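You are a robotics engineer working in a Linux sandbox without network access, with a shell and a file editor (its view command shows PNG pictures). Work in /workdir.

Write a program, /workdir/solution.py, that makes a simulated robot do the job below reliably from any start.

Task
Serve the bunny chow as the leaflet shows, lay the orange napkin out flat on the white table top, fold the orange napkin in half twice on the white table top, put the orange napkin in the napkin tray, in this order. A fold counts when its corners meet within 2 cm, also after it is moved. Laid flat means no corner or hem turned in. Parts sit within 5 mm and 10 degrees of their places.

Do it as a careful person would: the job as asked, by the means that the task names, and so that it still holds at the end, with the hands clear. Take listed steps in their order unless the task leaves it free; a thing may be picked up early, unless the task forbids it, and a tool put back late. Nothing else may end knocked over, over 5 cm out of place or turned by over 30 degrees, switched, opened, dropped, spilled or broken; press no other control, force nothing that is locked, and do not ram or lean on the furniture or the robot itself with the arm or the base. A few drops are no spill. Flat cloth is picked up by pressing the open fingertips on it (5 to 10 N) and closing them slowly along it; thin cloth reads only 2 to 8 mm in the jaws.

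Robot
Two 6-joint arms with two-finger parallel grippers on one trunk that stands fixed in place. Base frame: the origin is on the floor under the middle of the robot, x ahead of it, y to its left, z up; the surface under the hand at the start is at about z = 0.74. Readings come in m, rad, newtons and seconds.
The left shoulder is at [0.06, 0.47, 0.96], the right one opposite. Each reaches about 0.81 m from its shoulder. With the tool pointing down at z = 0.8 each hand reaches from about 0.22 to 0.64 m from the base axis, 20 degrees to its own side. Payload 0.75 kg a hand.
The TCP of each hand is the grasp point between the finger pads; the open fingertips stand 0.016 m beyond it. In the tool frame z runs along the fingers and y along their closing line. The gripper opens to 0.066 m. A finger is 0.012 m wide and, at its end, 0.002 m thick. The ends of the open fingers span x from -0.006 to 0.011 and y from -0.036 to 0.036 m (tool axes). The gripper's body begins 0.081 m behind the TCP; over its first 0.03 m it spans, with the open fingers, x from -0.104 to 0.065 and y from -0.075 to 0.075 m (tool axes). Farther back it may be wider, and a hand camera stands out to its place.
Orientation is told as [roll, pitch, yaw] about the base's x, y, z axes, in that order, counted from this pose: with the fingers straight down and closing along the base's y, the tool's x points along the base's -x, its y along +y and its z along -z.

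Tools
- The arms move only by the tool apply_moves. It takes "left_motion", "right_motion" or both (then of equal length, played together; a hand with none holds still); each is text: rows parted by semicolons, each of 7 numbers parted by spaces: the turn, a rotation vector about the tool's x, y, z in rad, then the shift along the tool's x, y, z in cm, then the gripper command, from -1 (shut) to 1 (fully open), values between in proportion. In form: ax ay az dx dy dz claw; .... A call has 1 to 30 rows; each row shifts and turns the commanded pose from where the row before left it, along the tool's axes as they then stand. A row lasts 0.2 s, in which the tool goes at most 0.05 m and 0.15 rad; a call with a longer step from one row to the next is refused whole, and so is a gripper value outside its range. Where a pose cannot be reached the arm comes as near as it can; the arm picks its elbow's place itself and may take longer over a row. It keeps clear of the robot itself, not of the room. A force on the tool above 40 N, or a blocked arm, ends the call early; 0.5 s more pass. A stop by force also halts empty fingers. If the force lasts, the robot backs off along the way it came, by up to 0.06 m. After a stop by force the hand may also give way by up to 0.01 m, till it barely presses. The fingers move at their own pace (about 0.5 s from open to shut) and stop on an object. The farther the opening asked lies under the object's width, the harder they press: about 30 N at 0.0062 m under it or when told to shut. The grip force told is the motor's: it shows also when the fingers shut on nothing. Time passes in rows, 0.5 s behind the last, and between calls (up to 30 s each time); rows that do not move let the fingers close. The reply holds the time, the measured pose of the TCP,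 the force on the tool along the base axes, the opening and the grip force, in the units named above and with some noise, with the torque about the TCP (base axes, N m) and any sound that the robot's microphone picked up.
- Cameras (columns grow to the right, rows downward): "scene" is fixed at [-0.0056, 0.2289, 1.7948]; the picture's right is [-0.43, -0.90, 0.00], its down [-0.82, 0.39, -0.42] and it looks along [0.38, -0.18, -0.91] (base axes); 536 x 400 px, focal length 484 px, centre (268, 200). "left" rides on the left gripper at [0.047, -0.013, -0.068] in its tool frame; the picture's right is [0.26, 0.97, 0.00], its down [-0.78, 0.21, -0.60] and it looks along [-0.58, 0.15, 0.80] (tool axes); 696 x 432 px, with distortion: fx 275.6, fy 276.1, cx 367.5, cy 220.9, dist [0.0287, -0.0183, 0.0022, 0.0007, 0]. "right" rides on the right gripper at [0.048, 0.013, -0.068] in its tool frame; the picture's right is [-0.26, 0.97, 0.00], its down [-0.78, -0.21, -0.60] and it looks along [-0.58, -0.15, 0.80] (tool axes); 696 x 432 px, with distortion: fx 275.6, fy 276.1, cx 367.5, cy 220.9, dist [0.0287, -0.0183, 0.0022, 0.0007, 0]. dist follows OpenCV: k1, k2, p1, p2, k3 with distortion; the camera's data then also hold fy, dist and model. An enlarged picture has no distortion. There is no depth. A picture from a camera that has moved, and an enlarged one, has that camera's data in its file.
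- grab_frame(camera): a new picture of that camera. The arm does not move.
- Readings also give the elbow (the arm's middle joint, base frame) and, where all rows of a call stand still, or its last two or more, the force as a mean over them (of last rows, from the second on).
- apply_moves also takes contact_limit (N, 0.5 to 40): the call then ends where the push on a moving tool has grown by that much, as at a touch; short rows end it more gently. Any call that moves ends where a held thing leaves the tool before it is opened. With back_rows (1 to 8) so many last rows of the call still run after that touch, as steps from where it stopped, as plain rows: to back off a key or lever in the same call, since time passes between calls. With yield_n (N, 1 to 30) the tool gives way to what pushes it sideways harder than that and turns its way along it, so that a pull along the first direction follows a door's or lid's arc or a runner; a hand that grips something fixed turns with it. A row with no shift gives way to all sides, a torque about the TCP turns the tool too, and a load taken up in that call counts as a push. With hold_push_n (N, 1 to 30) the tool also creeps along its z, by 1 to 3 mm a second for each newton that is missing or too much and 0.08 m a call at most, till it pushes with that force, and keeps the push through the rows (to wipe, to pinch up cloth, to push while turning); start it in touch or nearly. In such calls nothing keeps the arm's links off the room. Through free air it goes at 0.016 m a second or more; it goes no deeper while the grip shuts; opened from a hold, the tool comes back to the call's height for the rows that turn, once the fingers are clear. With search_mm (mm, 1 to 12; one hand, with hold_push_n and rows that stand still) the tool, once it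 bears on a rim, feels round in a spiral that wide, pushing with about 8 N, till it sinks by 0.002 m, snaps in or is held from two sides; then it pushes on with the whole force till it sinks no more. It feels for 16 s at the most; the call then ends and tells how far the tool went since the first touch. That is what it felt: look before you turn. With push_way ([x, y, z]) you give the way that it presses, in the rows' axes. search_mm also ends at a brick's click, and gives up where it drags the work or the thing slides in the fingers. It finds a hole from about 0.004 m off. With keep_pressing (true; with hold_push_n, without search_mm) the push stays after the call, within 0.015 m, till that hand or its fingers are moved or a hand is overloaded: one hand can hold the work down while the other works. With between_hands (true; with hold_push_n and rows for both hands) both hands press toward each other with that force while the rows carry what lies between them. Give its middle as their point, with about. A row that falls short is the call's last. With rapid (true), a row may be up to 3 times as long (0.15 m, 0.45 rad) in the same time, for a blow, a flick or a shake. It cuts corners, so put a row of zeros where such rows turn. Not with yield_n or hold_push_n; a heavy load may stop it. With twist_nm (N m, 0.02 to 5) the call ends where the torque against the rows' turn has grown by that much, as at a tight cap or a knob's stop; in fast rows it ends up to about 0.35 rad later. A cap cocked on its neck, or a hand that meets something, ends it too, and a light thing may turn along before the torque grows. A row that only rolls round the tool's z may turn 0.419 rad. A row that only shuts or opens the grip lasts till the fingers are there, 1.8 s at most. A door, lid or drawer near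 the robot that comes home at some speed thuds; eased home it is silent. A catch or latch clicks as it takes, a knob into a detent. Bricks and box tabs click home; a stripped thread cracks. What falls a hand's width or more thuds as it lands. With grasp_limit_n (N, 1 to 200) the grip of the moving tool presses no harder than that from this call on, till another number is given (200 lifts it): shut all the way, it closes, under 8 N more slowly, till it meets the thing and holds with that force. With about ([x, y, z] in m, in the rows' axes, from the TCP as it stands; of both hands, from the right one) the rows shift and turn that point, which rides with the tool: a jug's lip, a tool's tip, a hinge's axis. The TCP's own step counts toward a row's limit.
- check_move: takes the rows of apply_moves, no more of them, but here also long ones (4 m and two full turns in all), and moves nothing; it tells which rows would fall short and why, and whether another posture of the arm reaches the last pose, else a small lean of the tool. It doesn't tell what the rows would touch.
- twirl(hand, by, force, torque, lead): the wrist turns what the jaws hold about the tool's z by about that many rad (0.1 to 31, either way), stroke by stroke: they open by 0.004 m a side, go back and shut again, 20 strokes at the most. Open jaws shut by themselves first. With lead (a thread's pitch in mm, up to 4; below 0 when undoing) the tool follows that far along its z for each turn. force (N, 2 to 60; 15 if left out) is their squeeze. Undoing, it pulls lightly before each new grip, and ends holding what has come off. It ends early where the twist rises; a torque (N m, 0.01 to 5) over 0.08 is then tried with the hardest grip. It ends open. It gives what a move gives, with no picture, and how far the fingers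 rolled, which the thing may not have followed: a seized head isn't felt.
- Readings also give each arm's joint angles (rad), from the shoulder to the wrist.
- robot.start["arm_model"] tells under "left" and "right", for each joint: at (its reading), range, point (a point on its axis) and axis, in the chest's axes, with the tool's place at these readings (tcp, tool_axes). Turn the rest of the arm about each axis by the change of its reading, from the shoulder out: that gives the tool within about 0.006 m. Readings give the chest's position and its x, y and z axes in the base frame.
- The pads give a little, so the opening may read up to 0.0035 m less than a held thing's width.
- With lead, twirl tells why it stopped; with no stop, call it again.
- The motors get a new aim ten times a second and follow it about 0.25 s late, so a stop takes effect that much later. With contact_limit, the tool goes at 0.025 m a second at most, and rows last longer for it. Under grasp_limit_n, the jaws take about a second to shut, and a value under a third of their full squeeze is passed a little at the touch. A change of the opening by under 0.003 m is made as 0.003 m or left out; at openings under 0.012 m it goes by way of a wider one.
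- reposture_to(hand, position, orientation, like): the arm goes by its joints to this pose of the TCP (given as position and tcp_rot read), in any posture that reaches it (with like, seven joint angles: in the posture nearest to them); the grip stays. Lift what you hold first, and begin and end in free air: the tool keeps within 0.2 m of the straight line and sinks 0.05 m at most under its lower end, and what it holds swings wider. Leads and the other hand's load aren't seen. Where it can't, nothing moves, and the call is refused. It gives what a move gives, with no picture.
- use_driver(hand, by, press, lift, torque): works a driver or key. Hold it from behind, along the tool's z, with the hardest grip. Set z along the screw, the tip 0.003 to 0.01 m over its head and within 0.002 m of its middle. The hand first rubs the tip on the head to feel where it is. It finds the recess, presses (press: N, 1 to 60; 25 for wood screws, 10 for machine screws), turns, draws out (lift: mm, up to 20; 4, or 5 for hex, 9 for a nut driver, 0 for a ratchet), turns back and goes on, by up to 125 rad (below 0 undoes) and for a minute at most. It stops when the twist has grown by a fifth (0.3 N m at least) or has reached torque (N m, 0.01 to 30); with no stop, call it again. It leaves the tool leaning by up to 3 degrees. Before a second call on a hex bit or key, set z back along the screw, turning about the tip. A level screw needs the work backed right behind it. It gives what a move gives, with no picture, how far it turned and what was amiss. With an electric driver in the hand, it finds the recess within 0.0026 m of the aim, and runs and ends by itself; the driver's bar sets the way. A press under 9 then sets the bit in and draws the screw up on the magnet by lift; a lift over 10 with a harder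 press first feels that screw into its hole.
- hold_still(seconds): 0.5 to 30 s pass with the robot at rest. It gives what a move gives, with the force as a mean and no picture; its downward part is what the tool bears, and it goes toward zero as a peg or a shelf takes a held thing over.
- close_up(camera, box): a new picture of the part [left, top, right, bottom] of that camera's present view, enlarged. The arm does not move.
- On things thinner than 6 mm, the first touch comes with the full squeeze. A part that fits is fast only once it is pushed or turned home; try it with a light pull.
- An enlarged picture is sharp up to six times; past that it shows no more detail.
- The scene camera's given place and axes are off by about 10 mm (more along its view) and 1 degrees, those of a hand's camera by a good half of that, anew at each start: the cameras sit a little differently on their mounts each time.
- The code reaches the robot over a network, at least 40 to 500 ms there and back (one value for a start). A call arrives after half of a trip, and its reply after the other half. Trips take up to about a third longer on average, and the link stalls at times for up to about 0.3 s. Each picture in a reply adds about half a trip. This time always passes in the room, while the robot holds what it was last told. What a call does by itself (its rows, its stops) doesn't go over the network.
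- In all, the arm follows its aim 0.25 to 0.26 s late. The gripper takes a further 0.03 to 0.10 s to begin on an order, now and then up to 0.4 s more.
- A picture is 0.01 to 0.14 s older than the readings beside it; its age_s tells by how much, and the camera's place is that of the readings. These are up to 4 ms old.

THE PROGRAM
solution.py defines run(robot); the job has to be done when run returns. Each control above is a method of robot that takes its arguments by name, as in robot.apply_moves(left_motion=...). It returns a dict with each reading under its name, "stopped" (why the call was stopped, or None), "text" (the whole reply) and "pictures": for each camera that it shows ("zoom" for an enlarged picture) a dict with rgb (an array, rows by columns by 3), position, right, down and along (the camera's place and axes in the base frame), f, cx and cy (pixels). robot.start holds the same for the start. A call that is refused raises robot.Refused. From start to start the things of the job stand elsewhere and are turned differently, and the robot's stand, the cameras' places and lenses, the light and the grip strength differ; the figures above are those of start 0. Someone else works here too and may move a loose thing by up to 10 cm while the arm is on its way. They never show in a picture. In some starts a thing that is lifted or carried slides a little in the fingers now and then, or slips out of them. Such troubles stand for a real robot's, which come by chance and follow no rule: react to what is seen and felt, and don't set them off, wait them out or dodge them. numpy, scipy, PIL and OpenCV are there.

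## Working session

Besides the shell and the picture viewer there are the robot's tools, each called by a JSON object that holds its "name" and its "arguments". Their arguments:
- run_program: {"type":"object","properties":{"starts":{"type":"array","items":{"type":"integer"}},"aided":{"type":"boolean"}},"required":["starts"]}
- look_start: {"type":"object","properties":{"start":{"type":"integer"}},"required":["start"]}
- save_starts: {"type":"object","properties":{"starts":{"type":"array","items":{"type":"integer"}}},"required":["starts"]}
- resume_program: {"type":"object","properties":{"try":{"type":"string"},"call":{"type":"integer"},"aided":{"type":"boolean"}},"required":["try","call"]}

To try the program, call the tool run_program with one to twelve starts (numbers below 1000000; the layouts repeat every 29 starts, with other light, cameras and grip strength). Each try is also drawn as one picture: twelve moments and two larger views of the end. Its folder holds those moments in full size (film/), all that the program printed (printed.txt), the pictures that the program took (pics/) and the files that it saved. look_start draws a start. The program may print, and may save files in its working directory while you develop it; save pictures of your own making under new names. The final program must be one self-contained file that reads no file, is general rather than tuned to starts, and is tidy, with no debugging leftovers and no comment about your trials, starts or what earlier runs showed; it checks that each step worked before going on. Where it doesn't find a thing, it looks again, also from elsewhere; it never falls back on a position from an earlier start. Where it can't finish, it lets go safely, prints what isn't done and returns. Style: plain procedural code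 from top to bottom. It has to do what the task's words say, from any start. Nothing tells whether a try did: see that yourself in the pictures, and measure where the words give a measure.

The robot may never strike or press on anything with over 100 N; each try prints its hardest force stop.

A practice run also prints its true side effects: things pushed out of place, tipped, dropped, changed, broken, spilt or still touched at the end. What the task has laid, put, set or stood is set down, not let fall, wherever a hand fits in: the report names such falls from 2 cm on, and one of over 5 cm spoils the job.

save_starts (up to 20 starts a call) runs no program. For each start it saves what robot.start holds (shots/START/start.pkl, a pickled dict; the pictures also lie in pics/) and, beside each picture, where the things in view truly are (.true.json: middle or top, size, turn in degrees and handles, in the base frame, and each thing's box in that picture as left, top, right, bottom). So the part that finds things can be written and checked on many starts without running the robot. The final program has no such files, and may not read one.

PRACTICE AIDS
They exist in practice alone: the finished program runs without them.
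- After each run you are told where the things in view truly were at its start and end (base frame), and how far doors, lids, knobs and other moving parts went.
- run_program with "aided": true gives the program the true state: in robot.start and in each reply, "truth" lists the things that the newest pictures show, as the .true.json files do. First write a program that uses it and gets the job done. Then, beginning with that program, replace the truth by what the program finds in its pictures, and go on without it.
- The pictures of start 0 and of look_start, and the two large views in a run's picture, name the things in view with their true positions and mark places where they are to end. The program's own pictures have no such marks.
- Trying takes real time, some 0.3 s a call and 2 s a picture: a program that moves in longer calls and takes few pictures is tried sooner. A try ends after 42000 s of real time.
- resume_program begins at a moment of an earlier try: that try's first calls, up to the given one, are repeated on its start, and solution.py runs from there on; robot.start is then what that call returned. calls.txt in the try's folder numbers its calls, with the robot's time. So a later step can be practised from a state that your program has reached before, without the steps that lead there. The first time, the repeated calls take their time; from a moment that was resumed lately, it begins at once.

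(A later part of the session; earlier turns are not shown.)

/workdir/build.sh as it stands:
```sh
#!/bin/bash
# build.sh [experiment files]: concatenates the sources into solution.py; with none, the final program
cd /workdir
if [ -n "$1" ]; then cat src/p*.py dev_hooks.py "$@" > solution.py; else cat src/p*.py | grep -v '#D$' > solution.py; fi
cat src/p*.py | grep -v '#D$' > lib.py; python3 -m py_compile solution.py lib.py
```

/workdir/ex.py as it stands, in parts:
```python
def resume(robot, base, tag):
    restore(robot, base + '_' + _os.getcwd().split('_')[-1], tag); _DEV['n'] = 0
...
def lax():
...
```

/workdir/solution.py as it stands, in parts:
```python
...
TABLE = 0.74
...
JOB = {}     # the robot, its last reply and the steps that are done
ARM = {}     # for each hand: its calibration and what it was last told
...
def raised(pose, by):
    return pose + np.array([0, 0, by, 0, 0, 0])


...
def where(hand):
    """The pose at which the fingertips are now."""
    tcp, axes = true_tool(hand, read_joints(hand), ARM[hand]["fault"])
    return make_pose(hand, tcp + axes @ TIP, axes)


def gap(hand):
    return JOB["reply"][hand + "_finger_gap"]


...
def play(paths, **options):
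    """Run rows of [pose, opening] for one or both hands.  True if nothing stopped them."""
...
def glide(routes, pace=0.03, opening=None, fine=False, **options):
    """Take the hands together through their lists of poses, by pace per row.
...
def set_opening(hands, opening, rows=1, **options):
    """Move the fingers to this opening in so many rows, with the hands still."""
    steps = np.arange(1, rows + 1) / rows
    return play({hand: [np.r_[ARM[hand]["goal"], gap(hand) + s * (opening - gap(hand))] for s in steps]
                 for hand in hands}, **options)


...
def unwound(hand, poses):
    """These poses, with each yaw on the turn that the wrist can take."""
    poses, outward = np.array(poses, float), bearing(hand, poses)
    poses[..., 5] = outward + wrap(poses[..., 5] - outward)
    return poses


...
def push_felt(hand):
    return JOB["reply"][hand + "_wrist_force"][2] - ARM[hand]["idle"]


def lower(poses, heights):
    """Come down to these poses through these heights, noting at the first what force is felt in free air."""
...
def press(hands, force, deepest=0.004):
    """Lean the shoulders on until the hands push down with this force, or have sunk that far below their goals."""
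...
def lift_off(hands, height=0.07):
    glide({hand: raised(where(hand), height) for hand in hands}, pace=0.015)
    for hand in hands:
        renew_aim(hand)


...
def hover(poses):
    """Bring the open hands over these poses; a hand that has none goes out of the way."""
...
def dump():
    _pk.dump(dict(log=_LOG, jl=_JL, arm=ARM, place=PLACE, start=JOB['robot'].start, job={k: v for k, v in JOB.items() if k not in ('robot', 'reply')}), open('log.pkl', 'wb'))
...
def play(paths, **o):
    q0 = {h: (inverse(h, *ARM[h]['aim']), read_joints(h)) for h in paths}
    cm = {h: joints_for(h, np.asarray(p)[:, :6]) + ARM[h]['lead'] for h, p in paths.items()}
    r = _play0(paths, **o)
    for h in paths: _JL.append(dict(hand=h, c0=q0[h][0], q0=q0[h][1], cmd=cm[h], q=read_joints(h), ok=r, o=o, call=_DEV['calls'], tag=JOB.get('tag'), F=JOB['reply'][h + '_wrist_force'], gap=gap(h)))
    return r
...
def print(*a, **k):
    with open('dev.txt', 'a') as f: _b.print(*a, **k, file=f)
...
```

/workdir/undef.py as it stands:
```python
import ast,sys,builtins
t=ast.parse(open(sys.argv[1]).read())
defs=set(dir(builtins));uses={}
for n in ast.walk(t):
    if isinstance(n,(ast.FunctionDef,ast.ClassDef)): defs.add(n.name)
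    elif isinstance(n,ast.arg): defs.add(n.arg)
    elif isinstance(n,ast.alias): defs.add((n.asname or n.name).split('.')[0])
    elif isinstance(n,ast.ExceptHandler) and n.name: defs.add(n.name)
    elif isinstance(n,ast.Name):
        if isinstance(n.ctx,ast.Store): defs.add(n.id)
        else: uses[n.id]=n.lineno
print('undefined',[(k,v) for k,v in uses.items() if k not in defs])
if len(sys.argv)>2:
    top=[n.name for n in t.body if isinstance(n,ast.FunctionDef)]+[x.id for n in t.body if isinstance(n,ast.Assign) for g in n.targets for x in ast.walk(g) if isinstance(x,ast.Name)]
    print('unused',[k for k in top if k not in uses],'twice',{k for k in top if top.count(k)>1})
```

View /workdir/v/a.png

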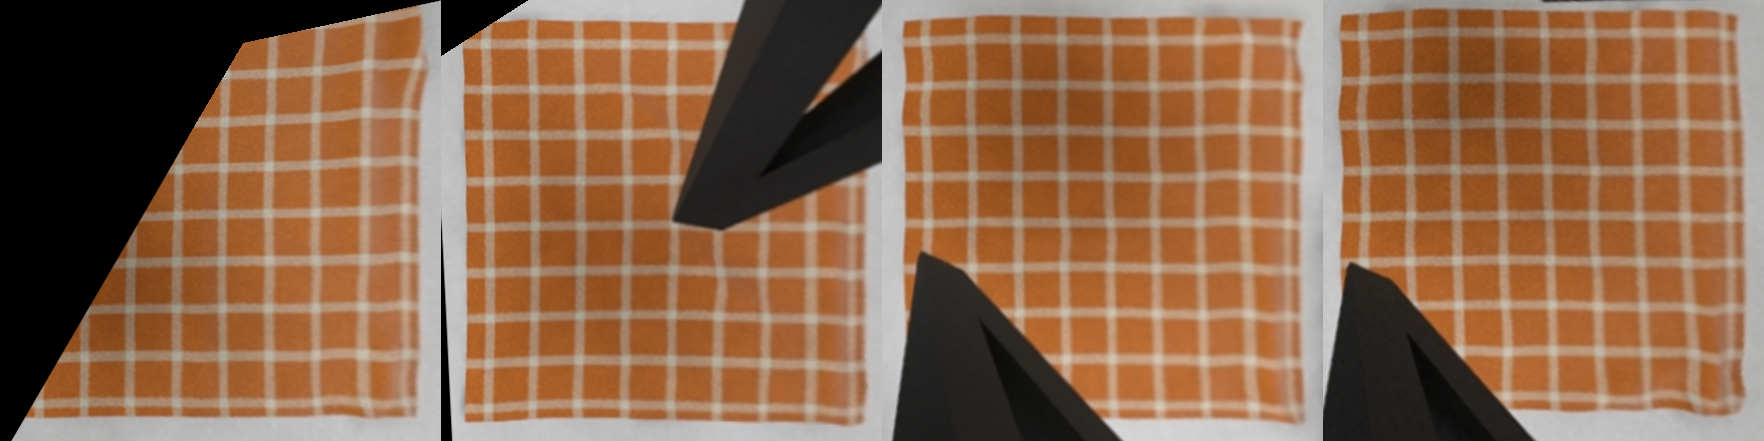

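```bash
cd /workdir; cat > e45.py <<'E'
def run(robot):
    resume(robot,'122','turned');lax()
    h='right';Q=JOB['Q'];R=JOB['robot']
    def st(tag,t0): print('   ',tag,'%.1fs'%(JOB['reply']['time']-t0),'gap',gap(h),'g',JOB['reply'][h+'_grasp_force'],'F %.1f'%push_felt(h),'z %.1f'%((where(h)[2]-TABLE)*1e3),JOB['reply']['stopped'])
    def poll(n,t0):
        for i in range(n):
            r=R.grab_frame(camera='right')
            if 'right_finger_gap' in r: print('      poll %.1f'%(r['time']-t0),r['right_finger_gap'],r['right_grasp_force'])
    try:
      for k,(x,y) in enumerate([(.32,-.03),(.52,-.02),(.42,-.03),(.32,.03),(.5,.03),(.42,.03),(.36,0.),(.47,0.)]):
        g={h:unwound(h,[x,y,TABLE,0,-.35,np.pi/2])};op=.046
        if not k: hover(g)
        glide({h:raised(g[h],.04)},pace=.02,opening=op,grasp_limit_n=200);lower(g,[.022,.01,.003]);press(g,8,.02);t0=JOB['reply']['time']
        G=ARM[h]['goal'];wig=lambda os:{h:[np.r_[raised(G,.0001*(i+1)),o] for i,o in enumerate(os)]}
        print('trial',k)
        if k in (0,1,2,3,6): set_opening(g,.013,6);st('loose',t0);t0=JOB['reply']['time']
        if k==0: play(wig([0.]))
        if k==1: play(wig([.009,.005,0,0,0]))
        if k==2: set_opening(g,.002)
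        if k==3: set_opening(g,0,grasp_limit_n=20)
        if k==4: play(wig([*np.linspace(.04,0,9),0,0]))
        if k==5: set_opening(g,0,9,hold_push_n=7)
        if k==6: play({h:[np.r_[raised(G,z),0.] for z in (.001,.002,.004,.008,.012)]})
        if k==7: set_opening(g,0)
        st('shut',t0);poll(2,t0);JOB['reply']=R.hold_still(seconds=.5);st('later',t0)
        glide({h:raised(where(h),.012)},pace=.008);st('up',t0);set_opening(g,.046,3);lift_off(g,.03)
    finally: dump()
E
./build.sh ex.py e45.py && python3 undef.py solution.py
```

```text
undefined []
```

{"name": "resume_program", "arguments": {"try": "122_start14", "call": 379, "aided": true}}

```text
start 14: the program ran to its end; ended at 747 s after 109 calls; force stops 0; side effects: bc napkin is still touched; picture: runs/134_start14/film.png
truly, at the start (base frame, m): serving board middle [0.342, -0.11, 0.748], turned -89.0 degrees; curry-filled loaf middle [0.513, -0.287, 0.77], turned -31.0 degrees; bread plug middle [0.606, -0.083, 0.752], turned 174.0 degrees; sambal spoon middle [0.574, 0.01, 0.746], turned -164.0 degrees; carrot sambal dish middle [0.433, -0.435, 0.756], turned -149.0 degrees; chutney dish middle [0.612, -0.211, 0.756], turned -106.0 degrees; raita dish middle [0.633, -0.367, 0.756], turned -51.0 degrees; orange napkin middle [0.487, 0.172, 0.758], its own corners [[0.466, 0.178, 0.74], [0.434, 0.091, 0.757], [0.5, 0.05, 0.741], [0.572, 0.255, 0.741]], 31% lying open; white table top top [0.556, 0.04, 0.74], turned -90.0 degrees; tray top [0.516, 0.475, 0.745], turned -113.0 degrees
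truly, at the end (base frame, m): serving board middle [0.362, -0.278, 0.748], turned -85.0 degrees; curry-filled loaf middle [0.355, -0.216, 0.779], turned 95.0 degrees; bread plug middle [0.355, -0.215, 0.812], turned -85.0 degrees; sambal spoon middle [0.311, -0.321, 0.755], turned -83.0 degrees; carrot sambal dish middle [0.413, -0.285, 0.765], turned 125.0 degrees; chutney dish middle [0.418, -0.349, 0.765], turned -126.0 degrees; raita dish middle [0.361, -0.322, 0.765], turned -51.0 degrees; orange napkin middle [0.397, -0.006, 0.745], its own corners [[0.54, -0.025, 0.741], [0.281, -0.085, 0.741], [0.275, -0.083, 0.742], [0.521, -0.04, 0.748]], 41% lying open; white table top top [0.556, 0.04, 0.74], turned -90.0 degrees; tray top [0.516, 0.475, 0.745], turned -113.0 degrees; leaflet middle [0.765, -0.085, 0.873], turned -92.0 degrees; napkin tray middle [0.516, 0.475, 0.754], turned -113.0 degrees
```

```bash
cd /workdir; cat runs/134_start14/dev.txt | cut -c1-150
```

```text
trial 0
    loose 3.7s gap 0.011 g 1.2 F 5.2 z 4.3 None
    shut 1.2s gap 0.0022 g 32.8 F 4.3 z 4.3 None
    later 2.7s gap 0.0022 g 33.1 F 5.4 z 4.3 None
    up 3.7s gap 0.0022 g 33.1 F -4.4 z 4.1 None
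trial 1
    loose 3.0s gap 0.012 g 3.9 F 7.6 z 4.5 None
    shut 2.3s gap 0.004 g 32.7 F 9.5 z 7.9 None
    later 3.7s gap 0.004 g 33.5 F 9.9 z 7.9 None
    up 5.1s gap 0.003 g 32.9 F 7.1 z 13.9 None
trial 2
    loose 2.9s gap 0.0125 g 4.2 F 6.8 z 4.3 None
    shut 1.0s gap 0.009 g 20.0 F 6.9 z 4.3 None
    later 2.4s gap 0.009 g 20.3 F 6.6 z 4.4 None
    up 3.4s gap 0.009 g 20.2 F 2.0 z 4.1 None
trial 3
    loose 2.6s gap 0.0115 g 0.9 F 7.7 z 4.2 None
    shut 1.3s gap 0.002 g 21.4 F 6.7 z 4.1 None
    later 2.7s gap 0.002 g 21.4 F 5.9 z 4.2 None
    up 3.7s gap 0.002 g 21.3 F 0.2 z 4.4 None
   [434] stop:  [('right', 'row 2: joint 2 at its end (1 is at the shoulder); short by 0.009 m and 0.')]
   [436] stop:  [('right', 'row 1: joint 2 at its end (1 is at the shoulder); short by 0.01 m and 0.0')]
trial 4
    shut 4.0s gap 0.0085 g 32.7 F 6.8 z 4.2 None
    later 5.5s gap 0.0085 g 33.1 F 6.4 z 4.2 None
    up 6.3s gap 0.0083 g 32.9 F -4.6 z 10.4 None
trial 5
   [455] stop: row 8 (right hand): the held thing left the tool; the comma []
    shut 3.5s gap 0.0047 g 0.6 F 4.3 z 4.6 stopped in row 8 (right hand): the held thing left the tool; the commanded pose is now the measured one
    later 4.9s gap 0.005 g 1.3 F 2.2 z 4.8 None
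    up 6.0s gap 0.0022 g 33.1 F -3.5 z 5.1 None
trial 6
    loose 2.5s gap 0.013 g 0.5 F 7.7 z 4.6 None
    shut 1.8s gap 0.0 g 25.5 F -1.7 z 4.4 None
    later 3.2s gap 0.0 g 25.4 F -1.6 z 4.6 None
    up 4.0s gap 0.0 g 25.7 F 2.3 z 4.2 None
trial 7
    shut 2.4s gap 0.007 g 21.9 F 7.3 z 4.3 None
    later 3.8s gap 0.0073 g 22.1 F 8.0 z 4.2 None
    up 5.0s gap 0.0022 g 33.2 F -3.2 z 4.6 None
```

```bash
cd /workdir; cp -r src src_bak_0100; grep -n -A14 '^def largest_piece\|^def find_cloth\|^def awkwardness\|^def napkin_spot\|^def make_room\|^def laid\|^def own_frame\|^def distance_to' src/*.py | grep -v '#D$' | cut -d- -f3- | grep -v '^$' | head -120
```

```text
src/p2_sight.py:298:def laid(loop, place):
    """A loop, given in a thing's frame, on the table's plan."""
    return place[:2] + np.asarray(loop) @ turn(2, place[2])[:2, :2].T
def outline(name):
    return at_height(laid(FOOTPRINT[name], PLACE[name]), TABLE)
def place_of(fit):
    return np.r_[fit["origin"][:2], heading(fit["axes"][:, 0])]
# For each thing, its patch of colour: stuff, height, loops, the stuff around it (or any other) and that margin's width.
PATCH = {"board": ("dark wood", BOARD_TOP, [FOOTPRINT["board"]], "table", 0.025),
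src/p2_sight.py:396:def own_frame(place, points):
    return (points[..., :2] - place[:2]) @ turn(2, place[2])[:2, :2]
src/p2_sight.py:400:def distance_to(name, points):
    """How far these points lie beside a thing, and how far above it."""
    half_x, half_y, radius, height = SIZE[name]
    beyond = np.abs(own_frame(PLACE[name], points)) - [half_x - radius, half_y - radius]
    beside = length(np.maximum(beyond, 0)) + np.minimum(beyond.max(-1), 0) - radius
    return beside, points[..., 2] - TABLE - LEVEL.get(name, 0.0) - height
# The leaflet leans back from its lower edge, whose middle and direction are its place.
LEAFLET_HALF, LEAFLET_HEIGHT, LEAFLET_SLOPE = 0.21, 0.265, 0.45
def before_leaflet(points):
    return LEAFLET_SLOPE * (points[..., 2] - TABLE) - own_frame(PLACE["leaflet"], points)[..., 0]
src/p5_serve.py:5:def largest_piece(mask, points):
    """The outline of the largest piece that this mask marks on a grid of points; None if it is too small for the napkin."""
    mask = cv2.morphologyEx(mask.astype(np.uint8), cv2.MORPH_OPEN, np.ones((3, 3), np.uint8))
    loop = max(cv2.findContours(mask, cv2.RETR_EXTERNAL, cv2.CHAIN_APPROX_NONE)[0], key=cv2.contourArea, default=None)
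    if loop is None or cv2.contourArea(loop) * length(points[1, 0] - points[0, 0]) ** 2 < 0.007:
        return None
    return points[loop[:, 0, 1], loop[:, 0, 0], :2]
src/p5_serve.py:14:def find_cloth(views, low, high, step=0.003):
    """The outline of the napkin on the table in this area, or None."""
    points = at_height(grid(low, high, step), TABLE + 0.002)
    mask = np.nan_to_num(from_above(views, [likeness(view, "cloth") for view in views], points)) > 0.5
    for name in PLACE:
        if name in PATCH:
            mask &= distance_to(name, points)[0] > 0
    return largest_piece(mask, points)
def find_table_edge(views):
    """Where the table top begins, on the robot's side."""
    points = at_height(grid((0.1, -0.4), (0.45, 0.4), 0.003), TABLE)
    share = np.nan_to_num(from_above(views, [likeness(view, "table") for view in views], points)).mean(1)
    return points[np.argmax(share > 0.6 * share.max()), 0, 0]
src/p5_serve.py:107:def awkwardness(hand, poses, openings, skip):
    """The cost of working at these poses: 100 or more where they are out of reach or touch something."""
    cost = np.maximum(strain(hand, poses), strain(hand, backed(poses, HOVER)) / 2) + strain(hand, raised(poses, HOVER)) // 100 * 2
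    cost[cost >= 50] = 200.0
    for opening in np.unique(openings):
        these = (cost < 50) & (openings == opening)
        room = np.minimum(*(clearance(p[these], hand_points(opening), skip) for p in (poses, backed(poses, 0.025))))
        cost[these] += np.clip(1 - room / 0.014, 0, 9) ** 2 * 6 + 100 * (room < 0)
    return cost
def seat_choices(name):
    """Rows of the turns about the vertical, and about the spoon's handle, that a part may have over its seat."""
    turns = np.arange(0, 2 * np.pi, PERIOD.get(name, np.pi / 12))
    return combinations(turns, np.arange(-0.4, 0.41, 0.1) if name == "spoon" else [0.0])
src/p6_board.py:8:def napkin_spot():
    """The middle of the place where the napkin is to be spread: before the leaflet, beside the tray."""
    farthest = PLACE["leaflet"][0] if "leaflet" in PLACE else JOB["edge"] + 0.41
    x = min(max(JOB["edge"] + 0.185, 0.42), farthest - 0.185)
    return np.array([max(x, 0.365), min(0.03, outline("tray")[:, 1].min() - 0.19)])
def see_board():
    """Measure the board, looking farther around where it has been moved."""
    hand = nearer_hand(PLACE["board"])
    for distance, reach in ((0.3, 0.04), (0.36, 0.14)):
        view = look_at(hand, PLACE["board"], distance)
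        if measure(view, "board", 0.0) or measure(view, "board", reach):
            return True
    return False
src/p6_board.py:70:def make_room():
    """Push the board to the right until the napkin has room beside it."""
    excess = outline("board")[:, 1].max() - (JOB["spot"][1] - 0.195)
    return excess < 0.012 or slide_board(PLACE["board"][:2] - [0, excess])
```

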